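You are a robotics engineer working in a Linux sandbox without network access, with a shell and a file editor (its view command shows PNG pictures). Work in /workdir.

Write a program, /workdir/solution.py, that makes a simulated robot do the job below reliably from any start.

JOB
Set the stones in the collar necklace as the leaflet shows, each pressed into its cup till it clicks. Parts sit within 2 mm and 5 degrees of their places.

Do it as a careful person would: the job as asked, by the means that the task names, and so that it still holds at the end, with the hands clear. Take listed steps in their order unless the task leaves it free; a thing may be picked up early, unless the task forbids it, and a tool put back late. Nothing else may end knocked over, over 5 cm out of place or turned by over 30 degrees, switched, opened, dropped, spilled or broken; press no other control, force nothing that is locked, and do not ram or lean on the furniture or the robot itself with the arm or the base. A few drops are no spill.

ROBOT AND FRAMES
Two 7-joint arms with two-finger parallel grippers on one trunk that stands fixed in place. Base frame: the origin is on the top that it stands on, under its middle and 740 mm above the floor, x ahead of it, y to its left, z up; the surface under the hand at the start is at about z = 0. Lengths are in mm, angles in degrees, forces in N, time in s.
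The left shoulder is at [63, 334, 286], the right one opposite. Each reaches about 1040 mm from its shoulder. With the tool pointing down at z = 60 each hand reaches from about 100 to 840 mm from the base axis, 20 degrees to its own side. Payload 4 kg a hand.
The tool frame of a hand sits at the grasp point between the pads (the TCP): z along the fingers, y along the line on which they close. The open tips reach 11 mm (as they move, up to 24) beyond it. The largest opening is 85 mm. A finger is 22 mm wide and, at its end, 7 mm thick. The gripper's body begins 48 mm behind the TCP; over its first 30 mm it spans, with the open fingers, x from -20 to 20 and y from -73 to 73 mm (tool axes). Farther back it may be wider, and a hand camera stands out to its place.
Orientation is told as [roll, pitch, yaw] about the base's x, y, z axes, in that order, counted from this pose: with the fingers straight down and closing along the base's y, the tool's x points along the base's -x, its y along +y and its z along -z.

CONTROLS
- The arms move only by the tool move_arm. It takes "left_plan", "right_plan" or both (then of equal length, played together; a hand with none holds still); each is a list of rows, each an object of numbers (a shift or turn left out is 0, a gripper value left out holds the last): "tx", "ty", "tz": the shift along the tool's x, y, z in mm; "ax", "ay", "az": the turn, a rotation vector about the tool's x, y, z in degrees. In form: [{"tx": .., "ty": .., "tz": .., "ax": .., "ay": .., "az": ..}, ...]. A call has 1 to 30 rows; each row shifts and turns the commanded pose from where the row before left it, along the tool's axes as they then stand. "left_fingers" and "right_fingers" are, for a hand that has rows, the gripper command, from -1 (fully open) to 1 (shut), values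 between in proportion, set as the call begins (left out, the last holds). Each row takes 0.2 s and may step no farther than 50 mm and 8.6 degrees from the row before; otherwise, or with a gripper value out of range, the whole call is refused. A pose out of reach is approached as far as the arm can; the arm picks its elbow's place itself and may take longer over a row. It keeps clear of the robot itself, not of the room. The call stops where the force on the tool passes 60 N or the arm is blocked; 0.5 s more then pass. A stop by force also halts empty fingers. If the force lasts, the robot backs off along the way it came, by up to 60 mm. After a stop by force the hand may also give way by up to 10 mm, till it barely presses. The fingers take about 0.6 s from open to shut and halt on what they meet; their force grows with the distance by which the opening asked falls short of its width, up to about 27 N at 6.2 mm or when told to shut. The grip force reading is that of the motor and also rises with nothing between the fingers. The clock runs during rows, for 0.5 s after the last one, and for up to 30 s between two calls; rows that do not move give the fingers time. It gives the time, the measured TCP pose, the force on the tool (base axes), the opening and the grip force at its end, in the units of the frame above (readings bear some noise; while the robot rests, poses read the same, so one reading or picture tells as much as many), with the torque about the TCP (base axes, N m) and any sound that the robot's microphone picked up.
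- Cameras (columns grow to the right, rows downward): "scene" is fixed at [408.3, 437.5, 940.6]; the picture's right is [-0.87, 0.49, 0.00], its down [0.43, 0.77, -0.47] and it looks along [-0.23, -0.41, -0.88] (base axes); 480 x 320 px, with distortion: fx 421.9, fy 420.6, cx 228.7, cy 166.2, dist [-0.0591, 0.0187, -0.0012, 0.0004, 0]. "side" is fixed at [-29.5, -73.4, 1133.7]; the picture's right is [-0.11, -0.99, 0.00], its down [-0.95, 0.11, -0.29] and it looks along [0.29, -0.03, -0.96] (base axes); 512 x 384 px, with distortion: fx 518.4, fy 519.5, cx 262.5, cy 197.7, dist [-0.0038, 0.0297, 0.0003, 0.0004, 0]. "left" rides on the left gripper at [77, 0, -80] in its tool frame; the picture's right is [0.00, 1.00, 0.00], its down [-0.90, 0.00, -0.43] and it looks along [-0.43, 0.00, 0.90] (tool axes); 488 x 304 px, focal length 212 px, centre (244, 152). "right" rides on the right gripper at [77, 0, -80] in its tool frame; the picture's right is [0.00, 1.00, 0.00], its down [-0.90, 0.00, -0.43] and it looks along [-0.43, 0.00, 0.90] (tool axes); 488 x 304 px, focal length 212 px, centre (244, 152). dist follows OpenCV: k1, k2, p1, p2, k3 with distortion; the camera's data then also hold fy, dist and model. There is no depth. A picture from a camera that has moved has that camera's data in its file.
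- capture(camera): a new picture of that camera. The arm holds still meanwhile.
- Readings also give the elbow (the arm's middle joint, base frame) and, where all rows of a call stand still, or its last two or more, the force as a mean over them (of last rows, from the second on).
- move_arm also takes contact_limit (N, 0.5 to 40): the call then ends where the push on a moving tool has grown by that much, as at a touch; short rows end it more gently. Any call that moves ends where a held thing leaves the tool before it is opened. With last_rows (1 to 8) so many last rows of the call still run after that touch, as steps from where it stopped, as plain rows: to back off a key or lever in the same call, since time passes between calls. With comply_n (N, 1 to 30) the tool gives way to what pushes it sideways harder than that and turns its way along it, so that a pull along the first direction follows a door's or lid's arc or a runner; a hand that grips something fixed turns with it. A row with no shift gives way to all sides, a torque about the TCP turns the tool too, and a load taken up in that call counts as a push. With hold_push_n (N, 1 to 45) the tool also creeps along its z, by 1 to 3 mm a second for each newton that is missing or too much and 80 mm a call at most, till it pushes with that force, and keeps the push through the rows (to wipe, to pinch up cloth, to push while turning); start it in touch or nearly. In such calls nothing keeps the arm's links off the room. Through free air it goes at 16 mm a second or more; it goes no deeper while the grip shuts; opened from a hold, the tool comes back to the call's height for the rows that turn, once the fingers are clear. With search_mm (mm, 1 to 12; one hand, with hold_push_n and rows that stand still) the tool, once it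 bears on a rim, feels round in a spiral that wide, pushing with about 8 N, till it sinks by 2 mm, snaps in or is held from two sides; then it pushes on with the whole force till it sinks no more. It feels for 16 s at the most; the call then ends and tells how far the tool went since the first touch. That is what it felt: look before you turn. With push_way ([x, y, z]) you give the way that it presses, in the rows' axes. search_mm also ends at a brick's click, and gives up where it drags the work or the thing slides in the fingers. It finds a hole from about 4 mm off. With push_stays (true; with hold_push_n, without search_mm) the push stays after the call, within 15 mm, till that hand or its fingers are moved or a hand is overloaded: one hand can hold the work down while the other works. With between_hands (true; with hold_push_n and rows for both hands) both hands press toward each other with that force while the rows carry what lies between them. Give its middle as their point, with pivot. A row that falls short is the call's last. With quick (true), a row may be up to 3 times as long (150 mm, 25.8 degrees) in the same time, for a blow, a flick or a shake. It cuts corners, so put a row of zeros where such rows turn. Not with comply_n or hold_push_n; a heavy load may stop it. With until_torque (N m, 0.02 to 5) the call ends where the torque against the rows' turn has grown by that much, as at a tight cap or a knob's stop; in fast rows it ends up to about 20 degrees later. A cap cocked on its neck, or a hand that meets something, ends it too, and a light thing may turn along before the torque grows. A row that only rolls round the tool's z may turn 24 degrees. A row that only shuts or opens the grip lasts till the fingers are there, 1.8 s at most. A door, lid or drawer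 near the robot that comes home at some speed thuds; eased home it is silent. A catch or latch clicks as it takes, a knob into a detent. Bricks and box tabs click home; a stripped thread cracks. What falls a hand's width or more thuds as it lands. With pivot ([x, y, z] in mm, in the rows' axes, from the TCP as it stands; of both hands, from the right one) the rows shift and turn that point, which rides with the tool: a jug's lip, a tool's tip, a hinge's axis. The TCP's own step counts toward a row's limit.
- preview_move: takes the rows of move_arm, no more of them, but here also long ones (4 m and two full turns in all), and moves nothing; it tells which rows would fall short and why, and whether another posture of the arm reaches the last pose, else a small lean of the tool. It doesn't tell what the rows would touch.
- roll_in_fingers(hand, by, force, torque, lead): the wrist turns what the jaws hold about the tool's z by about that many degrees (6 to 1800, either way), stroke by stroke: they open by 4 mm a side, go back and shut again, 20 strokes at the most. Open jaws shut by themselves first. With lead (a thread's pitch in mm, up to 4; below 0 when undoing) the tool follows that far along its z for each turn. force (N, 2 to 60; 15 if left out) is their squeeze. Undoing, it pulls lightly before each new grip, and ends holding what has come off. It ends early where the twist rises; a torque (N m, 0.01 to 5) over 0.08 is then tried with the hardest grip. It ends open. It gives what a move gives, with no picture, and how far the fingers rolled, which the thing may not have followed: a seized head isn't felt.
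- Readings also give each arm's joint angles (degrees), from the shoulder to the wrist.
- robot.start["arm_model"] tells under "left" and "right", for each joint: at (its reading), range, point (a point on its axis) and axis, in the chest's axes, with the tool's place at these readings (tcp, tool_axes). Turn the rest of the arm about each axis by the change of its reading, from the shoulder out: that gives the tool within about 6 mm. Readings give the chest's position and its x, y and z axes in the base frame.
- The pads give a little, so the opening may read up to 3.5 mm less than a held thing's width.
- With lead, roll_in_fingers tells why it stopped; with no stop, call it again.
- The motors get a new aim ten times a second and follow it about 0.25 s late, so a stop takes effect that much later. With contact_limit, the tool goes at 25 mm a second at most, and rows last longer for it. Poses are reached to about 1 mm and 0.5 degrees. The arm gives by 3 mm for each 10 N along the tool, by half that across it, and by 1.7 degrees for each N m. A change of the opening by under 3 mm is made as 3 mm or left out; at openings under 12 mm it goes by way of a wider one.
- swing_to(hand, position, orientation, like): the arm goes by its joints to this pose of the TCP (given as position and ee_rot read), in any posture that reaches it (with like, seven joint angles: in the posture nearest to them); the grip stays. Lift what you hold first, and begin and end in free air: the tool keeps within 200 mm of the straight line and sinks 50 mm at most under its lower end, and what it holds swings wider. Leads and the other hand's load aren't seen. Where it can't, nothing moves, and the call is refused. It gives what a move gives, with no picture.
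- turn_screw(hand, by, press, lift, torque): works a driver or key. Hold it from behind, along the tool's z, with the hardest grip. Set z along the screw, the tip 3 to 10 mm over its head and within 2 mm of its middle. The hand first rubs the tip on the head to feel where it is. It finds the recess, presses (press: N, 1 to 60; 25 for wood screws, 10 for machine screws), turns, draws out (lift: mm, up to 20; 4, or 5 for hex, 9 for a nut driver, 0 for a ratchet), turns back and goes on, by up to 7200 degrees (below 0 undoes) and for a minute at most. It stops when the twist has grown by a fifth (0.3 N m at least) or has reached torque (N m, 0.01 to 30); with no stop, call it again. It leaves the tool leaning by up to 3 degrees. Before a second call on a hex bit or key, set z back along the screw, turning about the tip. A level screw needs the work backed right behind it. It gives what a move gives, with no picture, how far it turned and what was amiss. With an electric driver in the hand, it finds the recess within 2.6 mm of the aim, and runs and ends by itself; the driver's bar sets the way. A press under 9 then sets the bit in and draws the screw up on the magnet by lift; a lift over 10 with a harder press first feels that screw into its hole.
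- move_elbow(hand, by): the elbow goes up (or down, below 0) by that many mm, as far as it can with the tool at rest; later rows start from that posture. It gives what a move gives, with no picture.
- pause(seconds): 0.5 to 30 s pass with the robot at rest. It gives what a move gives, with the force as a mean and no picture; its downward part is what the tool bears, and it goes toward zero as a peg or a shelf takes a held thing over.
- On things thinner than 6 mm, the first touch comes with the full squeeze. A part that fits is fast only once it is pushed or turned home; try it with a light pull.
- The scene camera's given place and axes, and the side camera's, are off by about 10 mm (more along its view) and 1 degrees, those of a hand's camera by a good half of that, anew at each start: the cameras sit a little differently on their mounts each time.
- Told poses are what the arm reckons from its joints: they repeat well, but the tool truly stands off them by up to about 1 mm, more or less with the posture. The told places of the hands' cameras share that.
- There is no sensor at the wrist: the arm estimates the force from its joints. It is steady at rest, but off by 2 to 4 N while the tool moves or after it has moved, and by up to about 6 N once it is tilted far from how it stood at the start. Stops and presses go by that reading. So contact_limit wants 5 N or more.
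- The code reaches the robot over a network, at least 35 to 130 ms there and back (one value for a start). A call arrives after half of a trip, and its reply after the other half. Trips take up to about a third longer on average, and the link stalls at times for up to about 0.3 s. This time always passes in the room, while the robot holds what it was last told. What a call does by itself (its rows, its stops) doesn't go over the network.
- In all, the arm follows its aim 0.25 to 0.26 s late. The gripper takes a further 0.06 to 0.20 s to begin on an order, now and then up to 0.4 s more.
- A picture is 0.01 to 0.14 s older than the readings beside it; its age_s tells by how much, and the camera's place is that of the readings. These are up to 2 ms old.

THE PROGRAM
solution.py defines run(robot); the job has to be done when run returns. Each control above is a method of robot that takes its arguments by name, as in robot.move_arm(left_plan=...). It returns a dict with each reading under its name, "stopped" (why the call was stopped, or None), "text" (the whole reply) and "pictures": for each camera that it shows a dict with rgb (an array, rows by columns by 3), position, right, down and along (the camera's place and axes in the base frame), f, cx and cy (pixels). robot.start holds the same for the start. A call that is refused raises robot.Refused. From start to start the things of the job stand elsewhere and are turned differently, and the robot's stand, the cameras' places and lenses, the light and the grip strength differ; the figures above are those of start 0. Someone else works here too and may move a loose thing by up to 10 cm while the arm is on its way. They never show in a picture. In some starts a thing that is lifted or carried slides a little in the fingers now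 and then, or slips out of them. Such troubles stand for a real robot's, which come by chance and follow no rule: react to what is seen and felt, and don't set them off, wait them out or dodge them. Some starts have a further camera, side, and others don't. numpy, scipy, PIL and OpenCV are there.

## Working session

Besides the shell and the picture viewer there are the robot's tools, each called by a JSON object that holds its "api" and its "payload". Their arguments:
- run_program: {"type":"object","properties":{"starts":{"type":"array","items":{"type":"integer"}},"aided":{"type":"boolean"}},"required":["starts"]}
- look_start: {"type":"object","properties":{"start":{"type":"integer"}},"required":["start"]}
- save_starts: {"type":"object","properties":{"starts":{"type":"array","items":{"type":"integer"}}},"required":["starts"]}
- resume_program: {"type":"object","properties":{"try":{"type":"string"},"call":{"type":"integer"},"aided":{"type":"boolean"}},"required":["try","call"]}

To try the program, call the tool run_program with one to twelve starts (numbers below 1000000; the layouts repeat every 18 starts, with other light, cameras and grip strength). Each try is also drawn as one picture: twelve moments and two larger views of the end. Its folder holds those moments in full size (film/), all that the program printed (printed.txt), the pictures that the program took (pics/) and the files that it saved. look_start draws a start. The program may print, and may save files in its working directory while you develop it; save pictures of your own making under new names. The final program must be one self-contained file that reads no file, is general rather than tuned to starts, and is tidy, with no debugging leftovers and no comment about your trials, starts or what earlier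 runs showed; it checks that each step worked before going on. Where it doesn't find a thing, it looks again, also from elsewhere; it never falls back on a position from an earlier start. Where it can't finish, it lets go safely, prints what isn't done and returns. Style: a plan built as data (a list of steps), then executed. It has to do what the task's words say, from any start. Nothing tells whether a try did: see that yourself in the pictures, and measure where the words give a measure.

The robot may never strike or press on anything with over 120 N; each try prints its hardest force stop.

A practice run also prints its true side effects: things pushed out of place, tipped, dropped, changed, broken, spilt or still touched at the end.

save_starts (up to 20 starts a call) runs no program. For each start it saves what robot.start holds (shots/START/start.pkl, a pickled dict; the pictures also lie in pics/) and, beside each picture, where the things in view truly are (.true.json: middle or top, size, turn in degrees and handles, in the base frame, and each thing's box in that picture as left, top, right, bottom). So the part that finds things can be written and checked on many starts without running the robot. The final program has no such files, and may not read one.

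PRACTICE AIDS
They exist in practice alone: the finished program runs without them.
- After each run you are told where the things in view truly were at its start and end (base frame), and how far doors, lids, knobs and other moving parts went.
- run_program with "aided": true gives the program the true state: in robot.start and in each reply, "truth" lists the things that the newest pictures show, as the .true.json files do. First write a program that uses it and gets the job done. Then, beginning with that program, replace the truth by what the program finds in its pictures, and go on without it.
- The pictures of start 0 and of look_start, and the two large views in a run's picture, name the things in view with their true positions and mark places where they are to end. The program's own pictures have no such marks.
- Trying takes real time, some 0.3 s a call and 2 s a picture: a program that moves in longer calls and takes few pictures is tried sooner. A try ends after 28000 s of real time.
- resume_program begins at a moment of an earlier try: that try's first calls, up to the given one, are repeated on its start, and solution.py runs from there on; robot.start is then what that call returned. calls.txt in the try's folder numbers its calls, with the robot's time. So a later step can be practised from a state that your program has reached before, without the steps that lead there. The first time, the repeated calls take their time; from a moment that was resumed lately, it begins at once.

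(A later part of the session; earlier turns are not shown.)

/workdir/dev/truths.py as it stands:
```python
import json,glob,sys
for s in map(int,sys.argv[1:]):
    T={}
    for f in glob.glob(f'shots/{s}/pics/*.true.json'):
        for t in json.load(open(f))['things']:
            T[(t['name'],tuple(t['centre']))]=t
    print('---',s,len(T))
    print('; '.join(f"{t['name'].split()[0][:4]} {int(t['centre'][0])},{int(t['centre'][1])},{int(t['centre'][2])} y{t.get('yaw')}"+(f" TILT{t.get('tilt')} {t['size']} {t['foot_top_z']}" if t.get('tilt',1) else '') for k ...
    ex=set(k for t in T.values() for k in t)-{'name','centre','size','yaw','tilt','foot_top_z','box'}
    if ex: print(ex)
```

```bash
cd /workdir; sed -i "s/if t.get('tilt',1) else/if t.get('tilt',0) else/" dev/truths.py; python3 dev/truths.py $(seq 6 17)
```

```text
--- 6 16
hexa 196,226,11 y86.0 TILT50 [18.0, 21.0, 12.0] [-2.0, 24.0]; oval 157,21,6 y165.0; oval 233,-377,16 y-145.0; oval 287,-429,16 y-131.0; oval 287,-377,16 y-124.0; pear 139,107,6 y87.0; pear 170,156,6 y-35.0; pear 221,181,16 y-176.0; pear 298,258,6 y-146.0; poli 368,-625,18 yNone; roun 127,-255,6 y-45.0; roun 153,-303,6 y-63.0; roun 233,-429,16 y-31.0; squa 136,258,6 y-152.0; squa 149,70,6 y-50.0; tear 288,-273,16 y-88.0
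{'own_corners', 'top_z', 'corners', 'lies_open'}
--- 7 16
hexa 325,216,16 y94.0; neck 615,-96,133 y-90.0; oval 233,-377,16 y-145.0; oval 271,228,16 y34.0; oval 287,-429,16 y-131.0; oval 287,-377,16 y-124.0; pear 137,119,6 y14.0; pear 169,83,6 y-156.0; pear 186,164,6 y173.0; pear 192,298,6 y-114.0; roun 166,-264,6 y-128.0; roun 233,-429,16 y-31.0; roun 258,-317,16 y90.0; squa 248,181,16 y-7.0; squa 324,142,16 y42.0; tear 288,-273,16 y-88.0
--- 8 16
hexa 222,283,6 y9.0; oval 233,-377,16 y-145.0; oval 278,229,16 y35.0; oval 287,-429,16 y-131.0; oval 287,-377,16 y-124.0; pear 151,238,6 y11.0; pear 196,271,7 y-9.0 TILT90 [14.0, 14.0, 12.0] [-2.0, 15.0]; pear 258,273,6 y33.0; pear 334,129,16 y168.0; poli 368,-625,18 yNone; roun 88,-247,6 y78.0; roun 169,-321,6 y-174.0; roun 233,-429,16 y-31.0; squa 159,96,6 y167.0; squa 277,21,16 y-130.0; tear 288,-273,16 y-88.0
{'own_corners', 'top_z', 'corners', 'lies_open'}
--- 9 16
hexa 216,103,16 y101.0; neck 610,-208,133 y-87.0; oval 160,124,6 y-101.0; oval 233,-377,16 y-145.0; oval 287,-429,16 y-131.0; oval 287,-377,16 y-124.0; pear 141,251,6 y53.0; pear 236,25,16 y-166.0; pear 268,53,16 y-176.0; pear 303,198,16 y-83.0; roun 126,-289,6 y-53.0; roun 233,-429,16 y-31.0; roun 261,-336,16 y-154.0; squa 234,202,16 y-106.0; squa 279,297,6 y131.0; tear 288,-273,16 y-88.0
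--- 10 16
hexa 160,149,6 y30.0; oval 135,63,6 y19.0; oval 233,-377,16 y-145.0; oval 287,-429,16 y-131.0; oval 287,-377,16 y-124.0; pear 151,242,6 y8.0; pear 169,72,7 y-85.0 TILT90 [14.0, 14.0, 12.0] [-2.0, 15.0]; pear 269,229,16 y35.0; pear 293,268,6 y139.0; poli 368,-625,18 yNone; roun 81,-256,6 y-146.0; roun 157,-333,6 y-114.0; roun 233,-429,16 y-31.0; squa 193,272,6 y-4.0; squa 324,186,16 y-86.0; tear 288,-273,16 y-88.0
{'own_corners', 'top_z', 'corners', 'lies_open'}
--- 11 16
hexa 266,256,6 y-13.0; oval 171,164,6 y31.0; oval 233,-377,16 y-145.0; oval 287,-429,16 y-131.0; oval 287,-377,16 y-124.0; pear 133,149,6 y89.0; pear 152,-10,6 y154.0; pear 156,33,6 y129.0; pear 246,56,16 y25.0; poli 368,-625,18 yNone; roun 150,-281,6 y-49.0; roun 233,-429,16 y-31.0; roun 278,-324,16 y67.0; squa 163,273,6 y-61.0; squa 167,84,6 y-53.0; tear 288,-273,16 y-88.0
{'own_corners', 'top_z', 'corners', 'lies_open'}
--- 12 16
hexa 112,21,6 y-143.0; neck 563,-99,133 y-93.0; oval 183,-377,16 y-145.0; oval 220,29,16 y51.0; oval 237,-429,16 y-131.0; oval 237,-377,16 y-124.0; pear 143,291,6 y-58.0; pear 196,274,6 y-10.0; pear 245,276,6 y121.0; pear 260,129,16 y52.0; roun 117,-233,6 y0.0; roun 183,-429,16 y-31.0; roun 183,-325,16 y-119.0; squa 121,69,6 y106.0; squa 186,230,16 y103.0; tear 238,-273,16 y-88.0
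--- 13 16
hexa 211,251,6 y-84.0; neck 623,-127,133 y-87.0; oval 164,252,6 y-124.0; oval 233,-377,16 y-145.0; oval 287,-429,16 y-131.0; oval 287,-377,16 y-124.0; pear 157,121,6 y-129.0; pear 194,64,6 y-176.0; pear 253,260,6 y5.0; pear 280,132,16 y52.0; roun 147,-291,6 y-22.0; roun 179,-322,6 y-140.0 TILT180 [18.0, 18.0, 12.0] [0.0, 12.0]; roun 233,-429,16 y-31.0; squa 212,102,16 y164.0; squa 323,285,6 y108.0; tear 288,-273,16 y-88.0
--- 14 16
hexa 149,149,6 y-87.0; neck 615,-132,133 y-92.0; oval 228,292,6 y169.0; oval 233,-377,16 y-145.0; oval 287,-429,16 y-131.0; oval 287,-377,16 y-124.0; pear 168,223,6 y-139.0; pear 189,30,7 y-95.0 TILT90 [14.0, 14.0, 12.0] [-2.0, 15.0]; pear 224,129,16 y71.0; pear 268,83,16 y-176.0; roun 133,-222,6 y132.0; roun 233,-429,16 y-31.0; roun 264,-327,16 y-173.0; squa 159,-2,6 y-150.0; squa 265,117,16 y-166.0; tear 288,-273,16 y-88.0
--- 15 16
hexa 269,228,16 y164.0; oval 157,196,16 y-124.0; oval 183,-377,16 y-145.0; oval 237,-429,16 y-131.0; oval 237,-377,16 y-124.0; pear 120,192,6 y-98.0; pear 122,139,6 y177.0; pear 130,92,6 y78.0 TILT180 [14.0, 14.0, 12.0] [0.0, 12.0]; pear 191,264,7 y177.0 TILT90 [14.0, 14.0, 12.0] [-2.0, 15.0]; poli 318,-625,18 yNone; roun 13,-241,6 y-164.0; roun 107,-241,6 y-33.0; roun 183,-429,16 y-31.0; squa 230,184,16 y163.0; squa 280,111,16 y5.0; tear 238,-273,16 y-88.0
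{'own_corners', 'top_z', 'corners', 'lies_open'}
--- 16 16
hexa 207,23,16 y66.0; oval 179,154,6 y36.0; oval 233,-377,16 y-145.0; oval 287,-429,16 y-131.0; oval 287,-377,16 y-124.0; pear 160,252,6 y108.0; pear 230,149,16 y22.0; pear 323,263,6 y51.0; pear 329,225,16 y-33.0; poli 368,-625,18 yNone; roun 99,-249,6 y150.0; roun 232,-304,16 y166.0; roun 233,-429,16 y-31.0; squa 144,80,6 y66.0; squa 145,24,6 y107.0; tear 288,-273,16 y-88.0
{'own_corners', 'top_z', 'corners', 'lies_open'}
--- 17 16
hexa 173,49,6 y-82.0; neck 607,-160,133 y-89.0; oval 150,96,6 y100.0; oval 233,-377,16 y-145.0; oval 287,-429,16 y-131.0; oval 287,-377,16 y-124.0; pear 161,149,6 y46.0; pear 236,48,16 y-53.0; pear 326,149,16 y-49.0; pear 335,269,6 y-98.0; poli 368,-625,18 yNone; roun 148,-273,6 y26.0; roun 156,-326,6 y-17.0; squa 188,272,6 y-22.0; squa 319,213,16 y-22.0; tear 288,-273,16 y-88.0
{'own_corners', 'top_z', 'corners', 'lies_open'}
```

{"api": "save_starts", "payload": {"starts": [18,19,20,21,22,23,24,25,26,27,28,29,30,31,32,33,34,35]}}

```text
shots/18: start.pkl, pics/000_scene.true.json, pics/000_right.true.json, pics/000_left.true.json, pics/000_side.true.json
shots/19: start.pkl, pics/000_scene.true.json, pics/000_right.true.json, pics/000_left.true.json, pics/000_side.true.json
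shots/20: start.pkl, pics/000_scene.true.json, pics/000_right.true.json, pics/000_left.true.json, pics/000_side.true.json
shots/21: start.pkl, pics/000_scene.true.json, pics/000_right.true.json, pics/000_left.true.json, pics/000_side.true.json
shots/22: start.pkl, pics/000_scene.true.json, pics/000_right.true.json, pics/000_left.true.json, pics/000_side.true.json
shots/23: start.pkl, pics/000_scene.true.json, pics/000_right.true.json, pics/000_left.true.json, pics/000_side.true.json
shots/24: start.pkl, pics/000_scene.true.json, pics/000_right.true.json, pics/000_left.true.json, pics/000_side.true.json
shots/25: start.pkl, pics/000_scene.true.json, pics/000_right.true.json, pics/000_left.true.json, pics/000_side.true.json
shots/26: start.pkl, pics/000_scene.true.json, pics/000_right.true.json, pics/000_left.true.json, pics/000_side.true.json
shots/27: start.pkl, pics/000_scene.true.json, pics/000_right.true.json, pics/000_left.true.json, pics/000_side.true.json
shots/28: start.pkl, pics/000_scene.true.json, pics/000_right.true.json, pics/000_left.true.json, pics/000_side.true.json
shots/29: start.pkl, pics/000_scene.true.json, pics/000_right.true.json, pics/000_left.true.json, pics/000_side.true.json
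shots/30: start.pkl, pics/000_scene.true.json, pics/000_right.true.json, pics/000_left.true.json, pics/000_side.true.json
shots/31: start.pkl, pics/000_scene.true.json, pics/000_right.true.json, pics/000_left.true.json, pics/000_side.true.json
shots/32: start.pkl, pics/000_scene.true.json, pics/000_right.true.json, pics/000_left.true.json, pics/000_side.true.json
shots/33: start.pkl, pics/000_scene.true.json, pics/000_right.true.json, pics/000_left.true.json, pics/000_side.true.json
shots/34: start.pkl, pics/000_scene.true.json, pics/000_right.true.json, pics/000_left.true.json, pics/000_side.true.json
shots/35: start.pkl, pics/000_scene.true.json, pics/000_right.true.json, pics/000_left.true.json, pics/000_side.true.json
```

```bash
cd /workdir; python3 dev/truths.py 18 19 20 21 22 24 31 33 | grep -v own_c; for s in $(seq 18 35); do python3 dev/truths.py $s | grep -o '[a-z]* [-0-9,]* y[-0-9.]* TILT[0-9]*' | sed "s/^/$s /"; done
```

```text
--- 18 16
hexa 284,145,16 y-83.0; oval 183,-377,16 y-145.0; oval 199,210,16 y41.0; oval 237,-429,16 y-131.0; oval 237,-377,16 y-124.0; pear 94,49,6 y-49.0; pear 114,2,6 y76.0; pear 259,272,6 y171.0; pear 262,86,16 y54.0; poli 318,-625,18 yNone; roun 107,-223,6 y11.0; roun 183,-429,16 y-31.0; roun 218,-336,16 y81.0; squa 244,162,16 y-60.0; squa 255,34,16 y-123.0; tear 238,-273,16 y-88.0
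--- 19 16
hexa 133,127,6 y62.0; neck 601,-122,133 y-89.0; oval 226,254,6 y57.0 TILT180 [15.0, 22.0, 12.0] [0.0, 12.0]; oval 233,-377,16 y-145.0; oval 287,-429,16 y-131.0; oval 287,-377,16 y-124.0; pear 142,237,6 y88.0; pear 207,49,16 y-22.0; pear 214,112,16 y-90.0; pear 238,157,16 y21.0; roun 135,-259,6 y-120.0; roun 211,-272,16 y-52.0; roun 233,-429,16 y-31.0; squa 168,46,6 y107.0; squa 283,273,6 y130.0; tear 288,-273,16 y-88.0
--- 20 16
hexa 274,210,16 y-117.0; neck 619,-113,133 y-92.0; oval 233,-377,16 y-145.0; oval 287,-429,16 y-131.0; oval 287,-377,16 y-124.0; oval 306,275,6 y143.0; pear 136,35,6 y51.0; pear 178,277,6 y28.0; pear 180,244,6 y-81.0; pear 225,227,16 y72.0; roun 106,-249,6 y176.0; roun 218,-300,16 y168.0; roun 233,-429,16 y-31.0; squa 156,106,6 y81.0; squa 179,122,6 y42.0 TILT180 [18.0, 18.0, 12.0] [0.0, 12.0]; tear 288,-273,16 y-88.0
--- 21 16
hexa 250,73,16 y-60.0; neck 610,-122,133 y-91.0; oval 233,-377,16 y-145.0; oval 244,146,16 y-107.0; oval 287,-429,16 y-131.0; oval 287,-377,16 y-124.0; pear 171,210,6 y91.0; pear 175,-5,6 y-173.0; pear 234,262,6 y155.0; pear 259,219,16 y171.0; roun 168,-256,6 y117.0; roun 233,-429,16 y-31.0; roun 246,-301,16 y7.0; squa 136,75,6 y-105.0; squa 162,147,6 y137.0; tear 288,-273,16 y-88.0
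--- 22 16
hexa 337,144,16 y23.0; neck 616,-119,133 y-86.0; oval 158,-7,6 y8.0; oval 233,-377,16 y-145.0; oval 287,-429,16 y-131.0; oval 287,-377,16 y-124.0; pear 144,31,6 y85.0; pear 190,89,7 y95.0 TILT90 [14.0, 14.0, 12.0] [-2.0, 15.0]; pear 226,17,16 y-129.0; pear 248,274,6 y81.0; roun 94,-232,6 y128.0; roun 136,-268,6 y-137.0; roun 233,-429,16 y-31.0; squa 228,203,16 y106.0; squa 337,231,16 y139.0; tear 288,-273,16 y-88.0
--- 24 16
hexa 196,226,11 y86.0 TILT50 [18.0, 21.0, 12.0] [-2.0, 24.0]; neck 614,-151,133 y-89.0; oval 157,21,6 y165.0; oval 233,-377,16 y-145.0; oval 287,-429,16 y-131.0; oval 287,-377,16 y-124.0; pear 139,107,6 y87.0; pear 170,156,6 y-35.0; pear 221,181,16 y-176.0; pear 298,258,6 y-146.0; roun 127,-255,6 y-45.0; roun 153,-303,6 y-63.0; roun 233,-429,16 y-31.0; squa 136,258,6 y-152.0; squa 149,70,6 y-50.0; tear 288,-273,16 y-88.0
--- 31 16
hexa 211,251,6 y-84.0; oval 164,252,6 y-124.0; oval 233,-377,16 y-145.0; oval 287,-429,16 y-131.0; oval 287,-377,16 y-124.0; pear 157,121,6 y-129.0; pear 194,64,6 y-176.0; pear 253,260,6 y5.0; pear 280,132,16 y52.0; poli 368,-625,18 yNone; roun 147,-291,6 y-22.0; roun 179,-322,6 y-140.0 TILT180 [18.0, 18.0, 12.0] [0.0, 12.0]; roun 233,-429,16 y-31.0; squa 212,102,16 y164.0; squa 323,285,6 y108.0; tear 288,-273,16 y-88.0
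--- 33 16
hexa 269,228,16 y164.0; neck 575,-230,133 y-89.0; oval 157,196,16 y-124.0; oval 183,-377,16 y-145.0; oval 237,-429,16 y-131.0; oval 237,-377,16 y-124.0; pear 120,192,6 y-98.0; pear 122,139,6 y177.0; pear 130,92,6 y78.0 TILT180 [14.0, 14.0, 12.0] [0.0, 12.0]; pear 191,264,7 y177.0 TILT90 [14.0, 14.0, 12.0] [-2.0, 15.0]; poli 318,-625,18 yNone; roun 13,-241,6 y-164.0; roun 107,-241,6 y-33.0; squa 230,184,16 y163.0; squa 280,111,16 y5.0; tear 238,-273,16 y-88.0
19 oval 226,254,6 y57.0 TILT180
20 squa 179,122,6 y42.0 TILT180
22 pear 190,89,7 y95.0 TILT90
24 hexa 196,226,11 y86.0 TILT50
26 pear 196,271,7 y-9.0 TILT90
28 pear 169,72,7 y-85.0 TILT90
31 roun 179,-322,6 y-140.0 TILT180
32 pear 189,30,7 y-95.0 TILT90
33 pear 130,92,6 y78.0 TILT180
33 pear 191,264,7 y177.0 TILT90
```

```bash
cd /workdir; cat > dev/base.py <<'E'
import numpy as np, pickle, time
from scipy.spatial.transform import Rotation as Rot
R0=np.diag([-1.,1.,-1.])
def ori(roll=0,pitch=0,yaw=0): return Rot.from_euler('xyz',[roll,pitch,yaw],degrees=True).as_matrix()@R0
class Rig:
    def __init__(s,robot):
        s.r=robot; s.last=robot.start; s.log=[]
    def pose(s,h): return np.array(s.last[h+'_position'],float), ori(*s.last[h+'_ee_rot'])
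    def rows(s,h,way,step=45,turn=8):
        p,R=s.pose(h); rows=[]
        for q,Q in way:
            q=np.array(q,float)
            rv=Rot.from_matrix(R.T@Q).as_rotvec(degrees=True)
            n=max(1,int(np.ceil(max(np.linalg.norm(q-p)/step,np.linalg.norm(rv)/turn))))
            d=(q-p)/n; dR=Rot.from_rotvec(rv/n,degrees=True).as_matrix()
            for i in range(n):
                t=R.T@d
                rows.append(dict(zip(('tx','ty','tz','ax','ay','az'),map(float,[*t,*(rv/n)]))))
                R=R@dR
            p=q
        return rows
    def go(s,h,*way,step=45,turn=8,fingers=None,show=True,**kw):
        rows=s.rows(h,way,step,turn)
        for i in range(0,len(rows),30):
            a={h+'_plan':rows[i:i+30]}
            if fingers is not None: a[h+'_fingers']=fingers
            t=time.time()
            s.last=s.r.move_arm(**a,**kw)
            if show: s.tell(h,f'go {np.round(way[-1][0],1)} n={len(rows)} rt={time.time()-t:.1f}')
            if s.last['stopped']: break
        return s.last
    def tell(s,h,m=''):
        L=s.last
        print(m,'| t',L['clock'],L[h+'_position'],L[h+'_ee_rot'],'F',L[h+'_wrist_force'],'gap',L[h+'_finger_gap'],L[h+'_finger_force'],'J',L[h+'_joint angles'],L['stopped'],list(L.get('pictures',{})), {k:v for k,v in L.items() if 'sound' in k or 'hear' in k})
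    def snap(s,c,tag=''):
        t=time.time()
        r=s.r.capture(camera=c)
        s.log.append(dict(tag=tag,cam=c,pic=r['pictures'][c],reading={k:v for k,v in s.last.items() if k!='pictures'},truth=r.get('truth')))
        return r
    def save(s,name='log.pkl'):
        pickle.dump(s.log,open(name,'wb'))
E
cat > dev/e1.py <<'E'
def run(robot):
    g=Rig(robot)
    h='left'
    r=g.go(h,([350,-60,330],ori()))
    print(r['text']); print(list(r))
    t=time.time(); r=g.snap(h); print(time.time()-t); print(r['text']); print(list(r))
    g.go(h,([380,-80,230],ori(0,-33,0))); g.snap(h,'leaf')
    for y in (-210,-105,0,105):
        g.go(h,([500,y,215],ori(0,-33,0))); g.snap(h,'leaf')
    for y in (105,0,-105,-210):
        g.go(h,([455,y,115],ori(0,-33,0))); g.snap(h,'leaf')
    g.go(h,([330,-80,200],ori(0,0,0))); g.snap(h,'neck')
    g.go(h,([330,-80,120],ori(0,15,0))); g.snap(h,'neck')
    g.go(h,([310,-80,70],ori(0,15,0))); g.snap(h,'neck')
    g.go(h,([280,-80,70],ori(0,0,0))); g.snap(h,'neck')
    g.go(h,([240,-80,60],ori(0,0,0))); g.snap(h,'neck')
    g.go(h,([300,150,70],ori(0,0,0))); g.snap(h,'stones')
    g.save()
E
cat dev/base.py dev/e1.py > solution.py
```

```text
(no output)
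```

{"api": "run_program", "payload": {"starts": [0], "aided": true}}

```text
start 0: the program ran to its end; ended at 21 s after 32 calls; force stops 0; side effects: none; picture: runs/004_start0/film.png
truly, at the start (base frame, mm): pearl stone middle [94.0, 49.0, 6.0], turned -49.0 degrees; round stone middle [107.0, -223.0, 6.0], turned 11.0 degrees; pearl stone middle [262.0, 86.0, 16.0], turned 54.0 degrees; round stone middle [218.0, -336.0, 16.0], turned 81.0 degrees; pearl stone middle [259.0, 272.0, 6.0], turned 171.0 degrees; round stone middle [183.0, -429.0, 16.0], turned -31.0 degrees; pearl stone middle [114.0, 2.0, 6.0], turned 76.0 degrees; oval stone middle [199.0, 210.0, 16.0], turned 41.0 degrees; square stone middle [244.0, 162.0, 16.0], turned -60.0 degrees; oval stone middle [237.0, -377.0, 16.0], turned -124.0 degrees; oval stone middle [237.0, -429.0, 16.0], turned -131.0 degrees; square stone middle [255.0, 34.0, 16.0], turned -123.0 degrees; oval stone middle [183.0, -377.0, 16.0], turned -145.0 degrees; hexagon stone middle [284.0, 145.0, 16.0], turned -83.0 degrees; teardrop stone middle [238.0, -273.0, 16.0], turned -88.0 degrees; necklace leaflet middle [575.0, -53.0, 133.0], turned -93.0 degrees
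truly, at the end (base frame, mm): pearl stone middle [94.0, 49.0, 6.0], turned -49.0 degrees; round stone middle [107.0, -223.0, 6.0], turned 11.0 degrees; pearl stone middle [262.0, 86.0, 16.0], turned 54.0 degrees; round stone middle [218.0, -336.0, 16.0], turned 81.0 degrees; pearl stone middle [259.0, 272.0, 6.0], turned 171.0 degrees; round stone middle [183.0, -429.0, 16.0], turned -31.0 degrees; pearl stone middle [114.0, 2.0, 6.0], turned 76.0 degrees; oval stone middle [199.0, 210.0, 16.0], turned 41.0 degrees; square stone middle [244.0, 162.0, 16.0], turned -60.0 degrees; oval stone middle [237.0, -377.0, 16.0], turned -124.0 degrees; oval stone middle [237.0, -429.0, 16.0], turned -131.0 degrees; square stone middle [255.0, 34.0, 16.0], turned -123.0 degrees; oval stone middle [183.0, -377.0, 16.0], turned -145.0 degrees; hexagon stone middle [284.0, 145.0, 16.0], turned -83.0 degrees; teardrop stone middle [238.0, -273.0, 16.0], turned -88.0 degrees; collar necklace middle [294.0, -118.0, 25.0], turned -90.0 degrees
 [380 -80 230] n=5 rt=1.8 | t 2.8 [380.3, -80.4, 230.3] [-0.2, -32.7, 0.2] F [1.1, 0.8, -1.2] gap 85.2 0.0 J [74.9, 24.9, 7.9, 99.3, 36.6, 49.0, 88.8] None [] {}
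go [ 500 -210  215] n=4 rt=1.8 | t 4.3 [500.9, -209.4, 214.3] [-0.1, -32.6, 0.2] F [1.0, -0.7, -1.6] gap 85.2 0.1 J [64.6, 46.7, 3.6, 61.7, 30.6, 59.3, 104.3] None [] {}
go [ 500 -105  215] n=3 rt=1.6 | t 5.8 [499.0, -104.3, 216.0] [0.2, -33.5, -0.1] F [0.3, 1.1, -0.5] gap 85.2 0.1 J [62.4, 34.6, 6.9, 85.6, 34.2, 46.2, 101.6] None [] {}
go [500   0 215] n=3 rt=1.4 | t 7.0 [500.2, -0.1, 215.0] [-0.1, -33.0, -0.4] F [0.1, -0.7, -0.9] gap 85.2 0.0 J [55.8, 24.9, 7.6, 102.9, 38.0, 35.7, 102.8] None [] {}
go [500 105 215] n=3 rt=1.2 | t 8.2 [499.3, 104.1, 214.5] [0.0, -32.9, 0.0] F [0.0, 0.4, -0.5] gap 85.2 0.0 J [48.8, 16.9, 11.5, 116.2, 40.2, 26.2, 108.2] None [] {}
go [455 105 115] n=3 rt=1.5 | t 9.5 [455.2, 104.6, 115.6] [0.1, -33.0, 0.2] F [0.6, -0.3, -0.5] gap 85.2 0.1 J [76.1, 31.6, 42.6, 129.7, 56.0, 1.3, 81.3] None [] {}
go [455   0 115] n=3 rt=1.5 | t 10.9 [455.2, 0.8, 113.9] [0.3, -32.9, 0.1] F [-0.6, -0.3, -0.1] gap 85.2 0.0 J [71.2, 34.3, 22.3, 114.4, 46.8, 19.6, 82.6] None [] {}
go [ 455 -105  115] n=3 rt=1.6 | t 12.2 [455.0, -105.7, 115.8] [0.1, -32.9, 0.0] F [-0.6, -0.9, -1.0] gap 85.2 0.1 J [71.3, 41.2, 14.0, 96.0, 37.7, 33.2, 88.0] None [] {}
go [ 455 -210  115] n=3 rt=1.4 | t 13.4 [454.5, -210.2, 115.5] [-0.3, -33.3, 0.2] F [1.2, 0.2, -1.2] gap 85.2 0.0 J [71.8, 50.6, 8.6, 74.2, 33.6, 46.5, 91.3] None [] {}
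go [330 -80 200] n=5 rt=2.2 | t 15.1 [330.8, -79.2, 201.1] [-0.4, -0.1, -0.6] F [0.3, -0.3, 0.8] gap 85.2 0.1 J [48.9, 30.3, -11.6, 86.8, 6.3, 63.2, 118.8] None [] {}
go [330 -80 120] n=2 rt=1.4 | t 16.2 [329.9, -78.9, 119.2] [0.6, 15.2, 0.2] F [1.0, 0.0, 0.0] gap 85.2 0.1 J [40.4, 43.6, -15.9, 82.1, -1.0, 65.1, 127.4] None [] {}
go [310 -80  70] n=2 rt=1.2 | t 17.2 [309.8, -80.8, 70.4] [-0.2, 14.9, 0.0] F [-0.2, 0.3, -0.4] gap 85.2 0.0 J [41.4, 46.3, -16.4, 87.9, -0.5, 55.7, 126.4] None [] {}
go [280 -80  70] n=2 rt=1.1 | t 18.2 [281.1, -79.8, 69.5] [-0.3, 0.1, 0.4] F [1.0, 0.0, 0.2] gap 85.2 0.1 J [56.5, 38.4, -7.3, 101.0, 6.6, 40.7, 112.4] None [] {}
go [240 -80  60] n=1 rt=1.1 | t 19.1 [238.7, -79.8, 59.9] [0.1, -0.2, -0.2] F [-0.7, -0.6, 0.3] gap 85.2 0.0 J [61.7, 37.9, -7.0, 104.9, 7.5, 37.6, 107.0] None [] {}
go [300 150  70] n=6 rt=2.1 | t 20.9 [300.1, 149.8, 70.4] [-0.1, -0.1, -0.3] F [-0.6, 0.7, 0.8] gap 85.2 0.0 J [29.1, 25.1, -9.7, 131.8, 10.2, 23.5, 133.1] None [] {}
```

```bash
cd /workdir; ls runs/004_start0 runs/004_start0/pics; head -c 3000 runs/004_start0/printed.txt; cat runs/004_start0/calls.txt | head -8
cat > dev/show.py <<'E'
import sys,cv2,numpy as np
def grid(ims,cols,scale=1,labels=None,interp=cv2.INTER_CUBIC):
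    ims=[cv2.resize(i,None,fx=scale,fy=scale,interpolation=interp) for i in ims]
    H=max(i.shape[0] for i in ims);W=max(i.shape[1] for i in ims)
    rows=(len(ims)+cols-1)//cols
    m=np.zeros((rows*H,cols*W,3),np.uint8)
    for k,i in enumerate(ims):
        i=i.copy()
        if labels: cv2.putText(i,str(labels[k]),(3,14),0,0.45,(255,255,0),1)
        m[k//cols*H:k//cols*H+i.shape[0],k%cols*W:k%cols*W+i.shape[1]]=i
    return m
def save(name,m): cv2.imwrite(name,np.ascontiguousarray(m[...,::-1]))
E
python3 -c "
import sys; sys.path.insert(0,'dev')
from show import *; import pickle
L=pickle.load(open('runs/004_start0/log.pkl','rb'))
save('dev/a.png',grid([l['pic']['rgb'][::-1,::-1] for l in L[2:6]],2,2))
save('dev/b.png',grid([l['pic']['rgb'][::-1,::-1] for l in L[6:10]],2,2))
save('dev/c.png',grid([l['pic']['rgb'] for l in L[11:15]],2,2))
print(L[12]['truth'])
"
```

```text
runs/004_start0:
calls.txt
film
film.png
log.pkl
pics
printed.txt
solution.py

runs/004_start0/pics:
000_left.json
000_left.png
000_right.json
000_right.png
000_scene.json
000_scene.png
000_side.json
000_side.png
002_left.json
002_left.png
004_left.json
004_left.png
006_left.json
006_left.png
009_left.json
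009_left.png
011_left.json
011_left.png
013_left.json
013_left.png
015_left.json
015_left.png
018_left.json
018_left.png
020_left.json
020_left.png
022_left.json
022_left.png
024_left.json
024_left.png
027_left.json
027_left.png
029_left.json
029_left.png
031_left.json
031_left.png
033_left.json
033_left.png
035_left.json
035_left.png
go [350 -60 330] n=3 rt=1.5 | t 1.2 [349.2, -60.0, 330.1] [0.1, -0.2, -0.1] F [0.0, -0.1, -0.6] gap 85.2 0.0 J [49.9, 24.4, -5.7, 71.2, 2.6, 84.5, 124.7] None [] {}
clock: 1.2
left_position: [349.2, -60.0, 330.1]
left_ee_rot: [0.1, -0.2, -0.1]
left_wrist_force: [0.0, -0.1, -0.6]
left_ft_torque: [0.28, 0.14, 0.01]
left_finger_gap: 85.2
left_finger_force: 0.0
left_joint angles: [49.9, 24.4, -5.7, 71.2, 2.6, 84.5, 124.7]
left_elbow: [175.9, 201.2, 669.0]
right_position: [506.5, -532.1, 281.2]
right_ee_rot: [0.0, 0.0, 0.0]
right_wrist_force: [0.0, 0.0, 0.0]
right_ft_torque: [0.0, 0.0, 0.0]
right_finger_gap: 85.2
right_finger_force: 0.2
right_joint angles: [0.6, 29.3, 41.8, 78.5, -19.4, 79.4, -139.0]
right_elbow: [270.0, -334.9, 651.0]
left joints allow a turn about the tool's z of: [60.0, -350.0]
chest position: [0.1, 0.1, 285.9]
chest axes: [[1.0, 0.0, 0.0], [0.0, 1.0, 0.0], [0.0, 0.0, 1.0]]
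['stopped', 'text', 'clock', 'left_position', 'left_ee_rot', 'left_wrist_force', 'left_ft_torque', 'left_finger_gap', 'left_finger_force', 'left_joint angles', 'left_elbow', 'right_position', 'right_ee_rot', 'right_wrist_force', 'right_ft_torque', 'right_finger_gap', 'right_finger_force', 'right_joint angles', 'right_elbow', "left joints allow a turn about the tool's z of", 'chest position', 'chest axes', 'truth', 'pictures']
0.7905318737030029
taken
['stopped', 'text', 'taken', 'truth', 'pictures']
go [380 -80 230] n=5 rt=1.8 | t 2.8 [380.3, -80.4, 230.3] [-0.2, -32.7, 0.2] F [1.1, 0.8, -1.2] gap 85.2 0.0 J [74.9, 24.9, 7.9, 99.3, 36.6, 49.0, 88.8] None [] {}
go [ 500 -210  215] n=4 rt=1.8 | t 4.3 [500.9, -209.4, 214.3] [-0.1, -32.6, 0.2] F [1.0, -0.7, -1.6] gap 85.2 0.1 J [64.6, 46.7, 3.6, 61.7, 30.6, 59.3, 104.3] None [] {}
go [ 500 -105  215] n=3 rt=1.6 | t 5.8 [499.0, -104.3, 216.0] [0.2, -33.5, -0.1] F [0.3, 1.1, -0.5] gap 85.2 0.1 J [62.4, 34.6, 6.9, 85.6, 34.2, 46.2, 101.6] None [] {}
go [500   0 215] n=3 rt=1.4 | t 7.0 [500.2, -0.1, 215.0] [-0.1, -33.0, -0.4] F [0.1, -0.7, -0.9] gap 85.2 0.0 J [55.8, 24.9, 7.6, 102.9, 38.0, 35.7, 102.8] None [] {}
go [500 105 215] n=3 rt=1.2 | t 8.2 [499.3, 104.1, 214.5] [0.0, -32.9, 0.0] F [0.0, 0.4, -0.5] gap 85.2 0.0 J [48.8, 16.9, 11.5, 116.2, 40.2, 26.2, 108.2] None [] {}
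go [455 105 115] n=3 rt=1.5 | t 9.5 [455.2, 104.6, 115.6] [0.1, -33.0, 0.2] F [0.6, -0.3, -0.5] gap 85.2 0.1 J [76.1, 31.6, 42.6, 129.7, 56.0, 1.3, 81.3] None [] {}
go [455   0 115] n=3 rt=1.5 | t 10.9 [455.2, 0.8, 113.9] [0.3, -32.9, 0.1] F [-0.6, -0.3, -0.1] gap 85.2 0.0 J [71.2, 34.3, 22.3, 114.4, 46.8, 19.6, 82.6] None [] {}
go [ 455 -105  115] n=3 rt=1.6 | t 12.2 [455.0, -105.7, 115.8] [0.1, -32.9, 0.0] F [-0.6, -0.9, -1.0] gap 85.2 0.1 J [71.3, 41.2, 14.0, 96.0, 37.7, 33.2, 88.0] None [] {}
go [ 455 -210  115] n=3 rt=1.4 | t 13.4 [454.5, -210.2, 115.5] [-0.3, -33.3, 0.2] F [1.2, 0.2, -1.2] gap 85.2 0.0 J [71.8, 50.6, 8.6, 74.2, 33.6, 46.5, 91.3] None [] {}
go [330 -80 200] n=5 rt=2.2 | t 15.1 [330.8, -79.2, 201.1] [-0.4, -0.1, -0.6] F [0.3, 1 1.2 s move_arm
2 1.2 s capture
3 2.8 s move_arm
4 2.8 s capture
5 4.3 s move_arm
6 4.4 s capture
7 5.8 s move_arm
8 5.9 s capture
[{'name': 'pearl stone', 'centre': [94.0, 49.0, 6.0], 'size': [14.0, 14.0, 12.0], 'yaw': -49.0, 'tilt': 0, 'foot_top_z': [0.0, 12.0]}, {'name': 'round stone', 'centre': [107.0, -223.0, 6.0], 'size': [18.0, 18.0, 12.0], 'yaw': 11.0, 'tilt': 0, 'foot_top_z': [0.0, 12.0]}, {'name': 'pearl stone', 'centre': [262.0, 86.0, 16.0], 'size': [14.0, 14.0, 12.0], 'yaw': 54.0, 'tilt': 0, 'foot_top_z': [10.0, 22.0]}, {'name': 'round stone', 'centre': [218.0, -336.0, 16.0], 'size': [18.0, 18.0, 12.0], 'yaw': 81.0, 'tilt': 0, 'foot_top_z': [10.0, 22.0]}, {'name': 'pearl stone', 'centre': [259.0, 272.0, 6.0], 'size': [14.0, 14.0, 12.0], 'yaw': 171.0, 'tilt': 0, 'foot_top_z': [0.0, 12.0]}, {'name': 'round stone', 'centre': [183.0, -429.0, 16.0], 'size': [18.0, 18.0, 12.0], 'yaw': -31.0, 'tilt': 0, 'foot_top_z': [10.0, 22.0]}, {'name': 'pearl stone', 'centre': [114.0, 2.0, 6.0], 'size': [14.0, 14.0, 12.0], 'yaw': 76.0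, 'tilt': 0, 'foot_top_z': [0.0, 12.0]}, {'name': 'oval stone', 'centre': [199.0, 210.0, 16.0], 'size': [15.0, 22.0, 12.0], 'yaw': 41.0, 'tilt': 0, 'foot_top_z': [10.0, 22.0]}, {'name': 'square stone', 'centre': [244.0, 162.0, 16.0], 'size': [18.0, 18.0, 12.0], 'yaw': -60.0, 'tilt': 0, 'foot_top_z': [10.0, 22.0]}, {'name': 'oval stone', 'centre': [237.0, -377.0, 16.0], 'size': [15.0, 22.0, 12.0], 'yaw': -124.0, 'tilt': 0, 'foot_top_z': [10.0, 22.0]}, {'name': 'oval stone', 'centre': [237.0, -429.0, 16.0], 'size': [15.0, 22.0, 12.0], 'yaw': -131.0, 'tilt': 0, 'foot_top_z': [10.0, 22.0]}, {'name': 'square stone', 'centre': [255.0, 34.0, 16.0], 'size': [18.0, 18.0, 12.0], 'yaw': -123.0, 'tilt': 0, 'foot_top_z': [10.0, 22.0]}, {'name': 'oval stone', 'centre': [183.0, -377.0, 16.0], 'size': [15.0, 22.0, 12.0], 'yaw': -145.0, 'tilt': 0, 'foot_top_z': [10.0, 22.0]}, {'name': 'hexagon stone', 'centre': [284.0, 145.0, 16.0], 'size': [18.0, 21.0, 12.0], 'yaw': -83.0, 'tilt': 0, 'foot_top_z': [10.0, 22.0]}, {'name': 'teardrop stone', 'centre': [238.0, -273.0, 16.0], 'size': [20.0, 27.0, 12.0], 'yaw': -88.0, 'tilt': 0, 'foot_top_z': [10.0, 22.0]}, {'name': 'collar necklace', 'centre': [294.0, -118.0, 25.0], 'size': [194.0, 249.0, 7.0], 'yaw': -90.0, 'tilt': 0, 'foot_top_z': [21.0, 28.0]}]
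```

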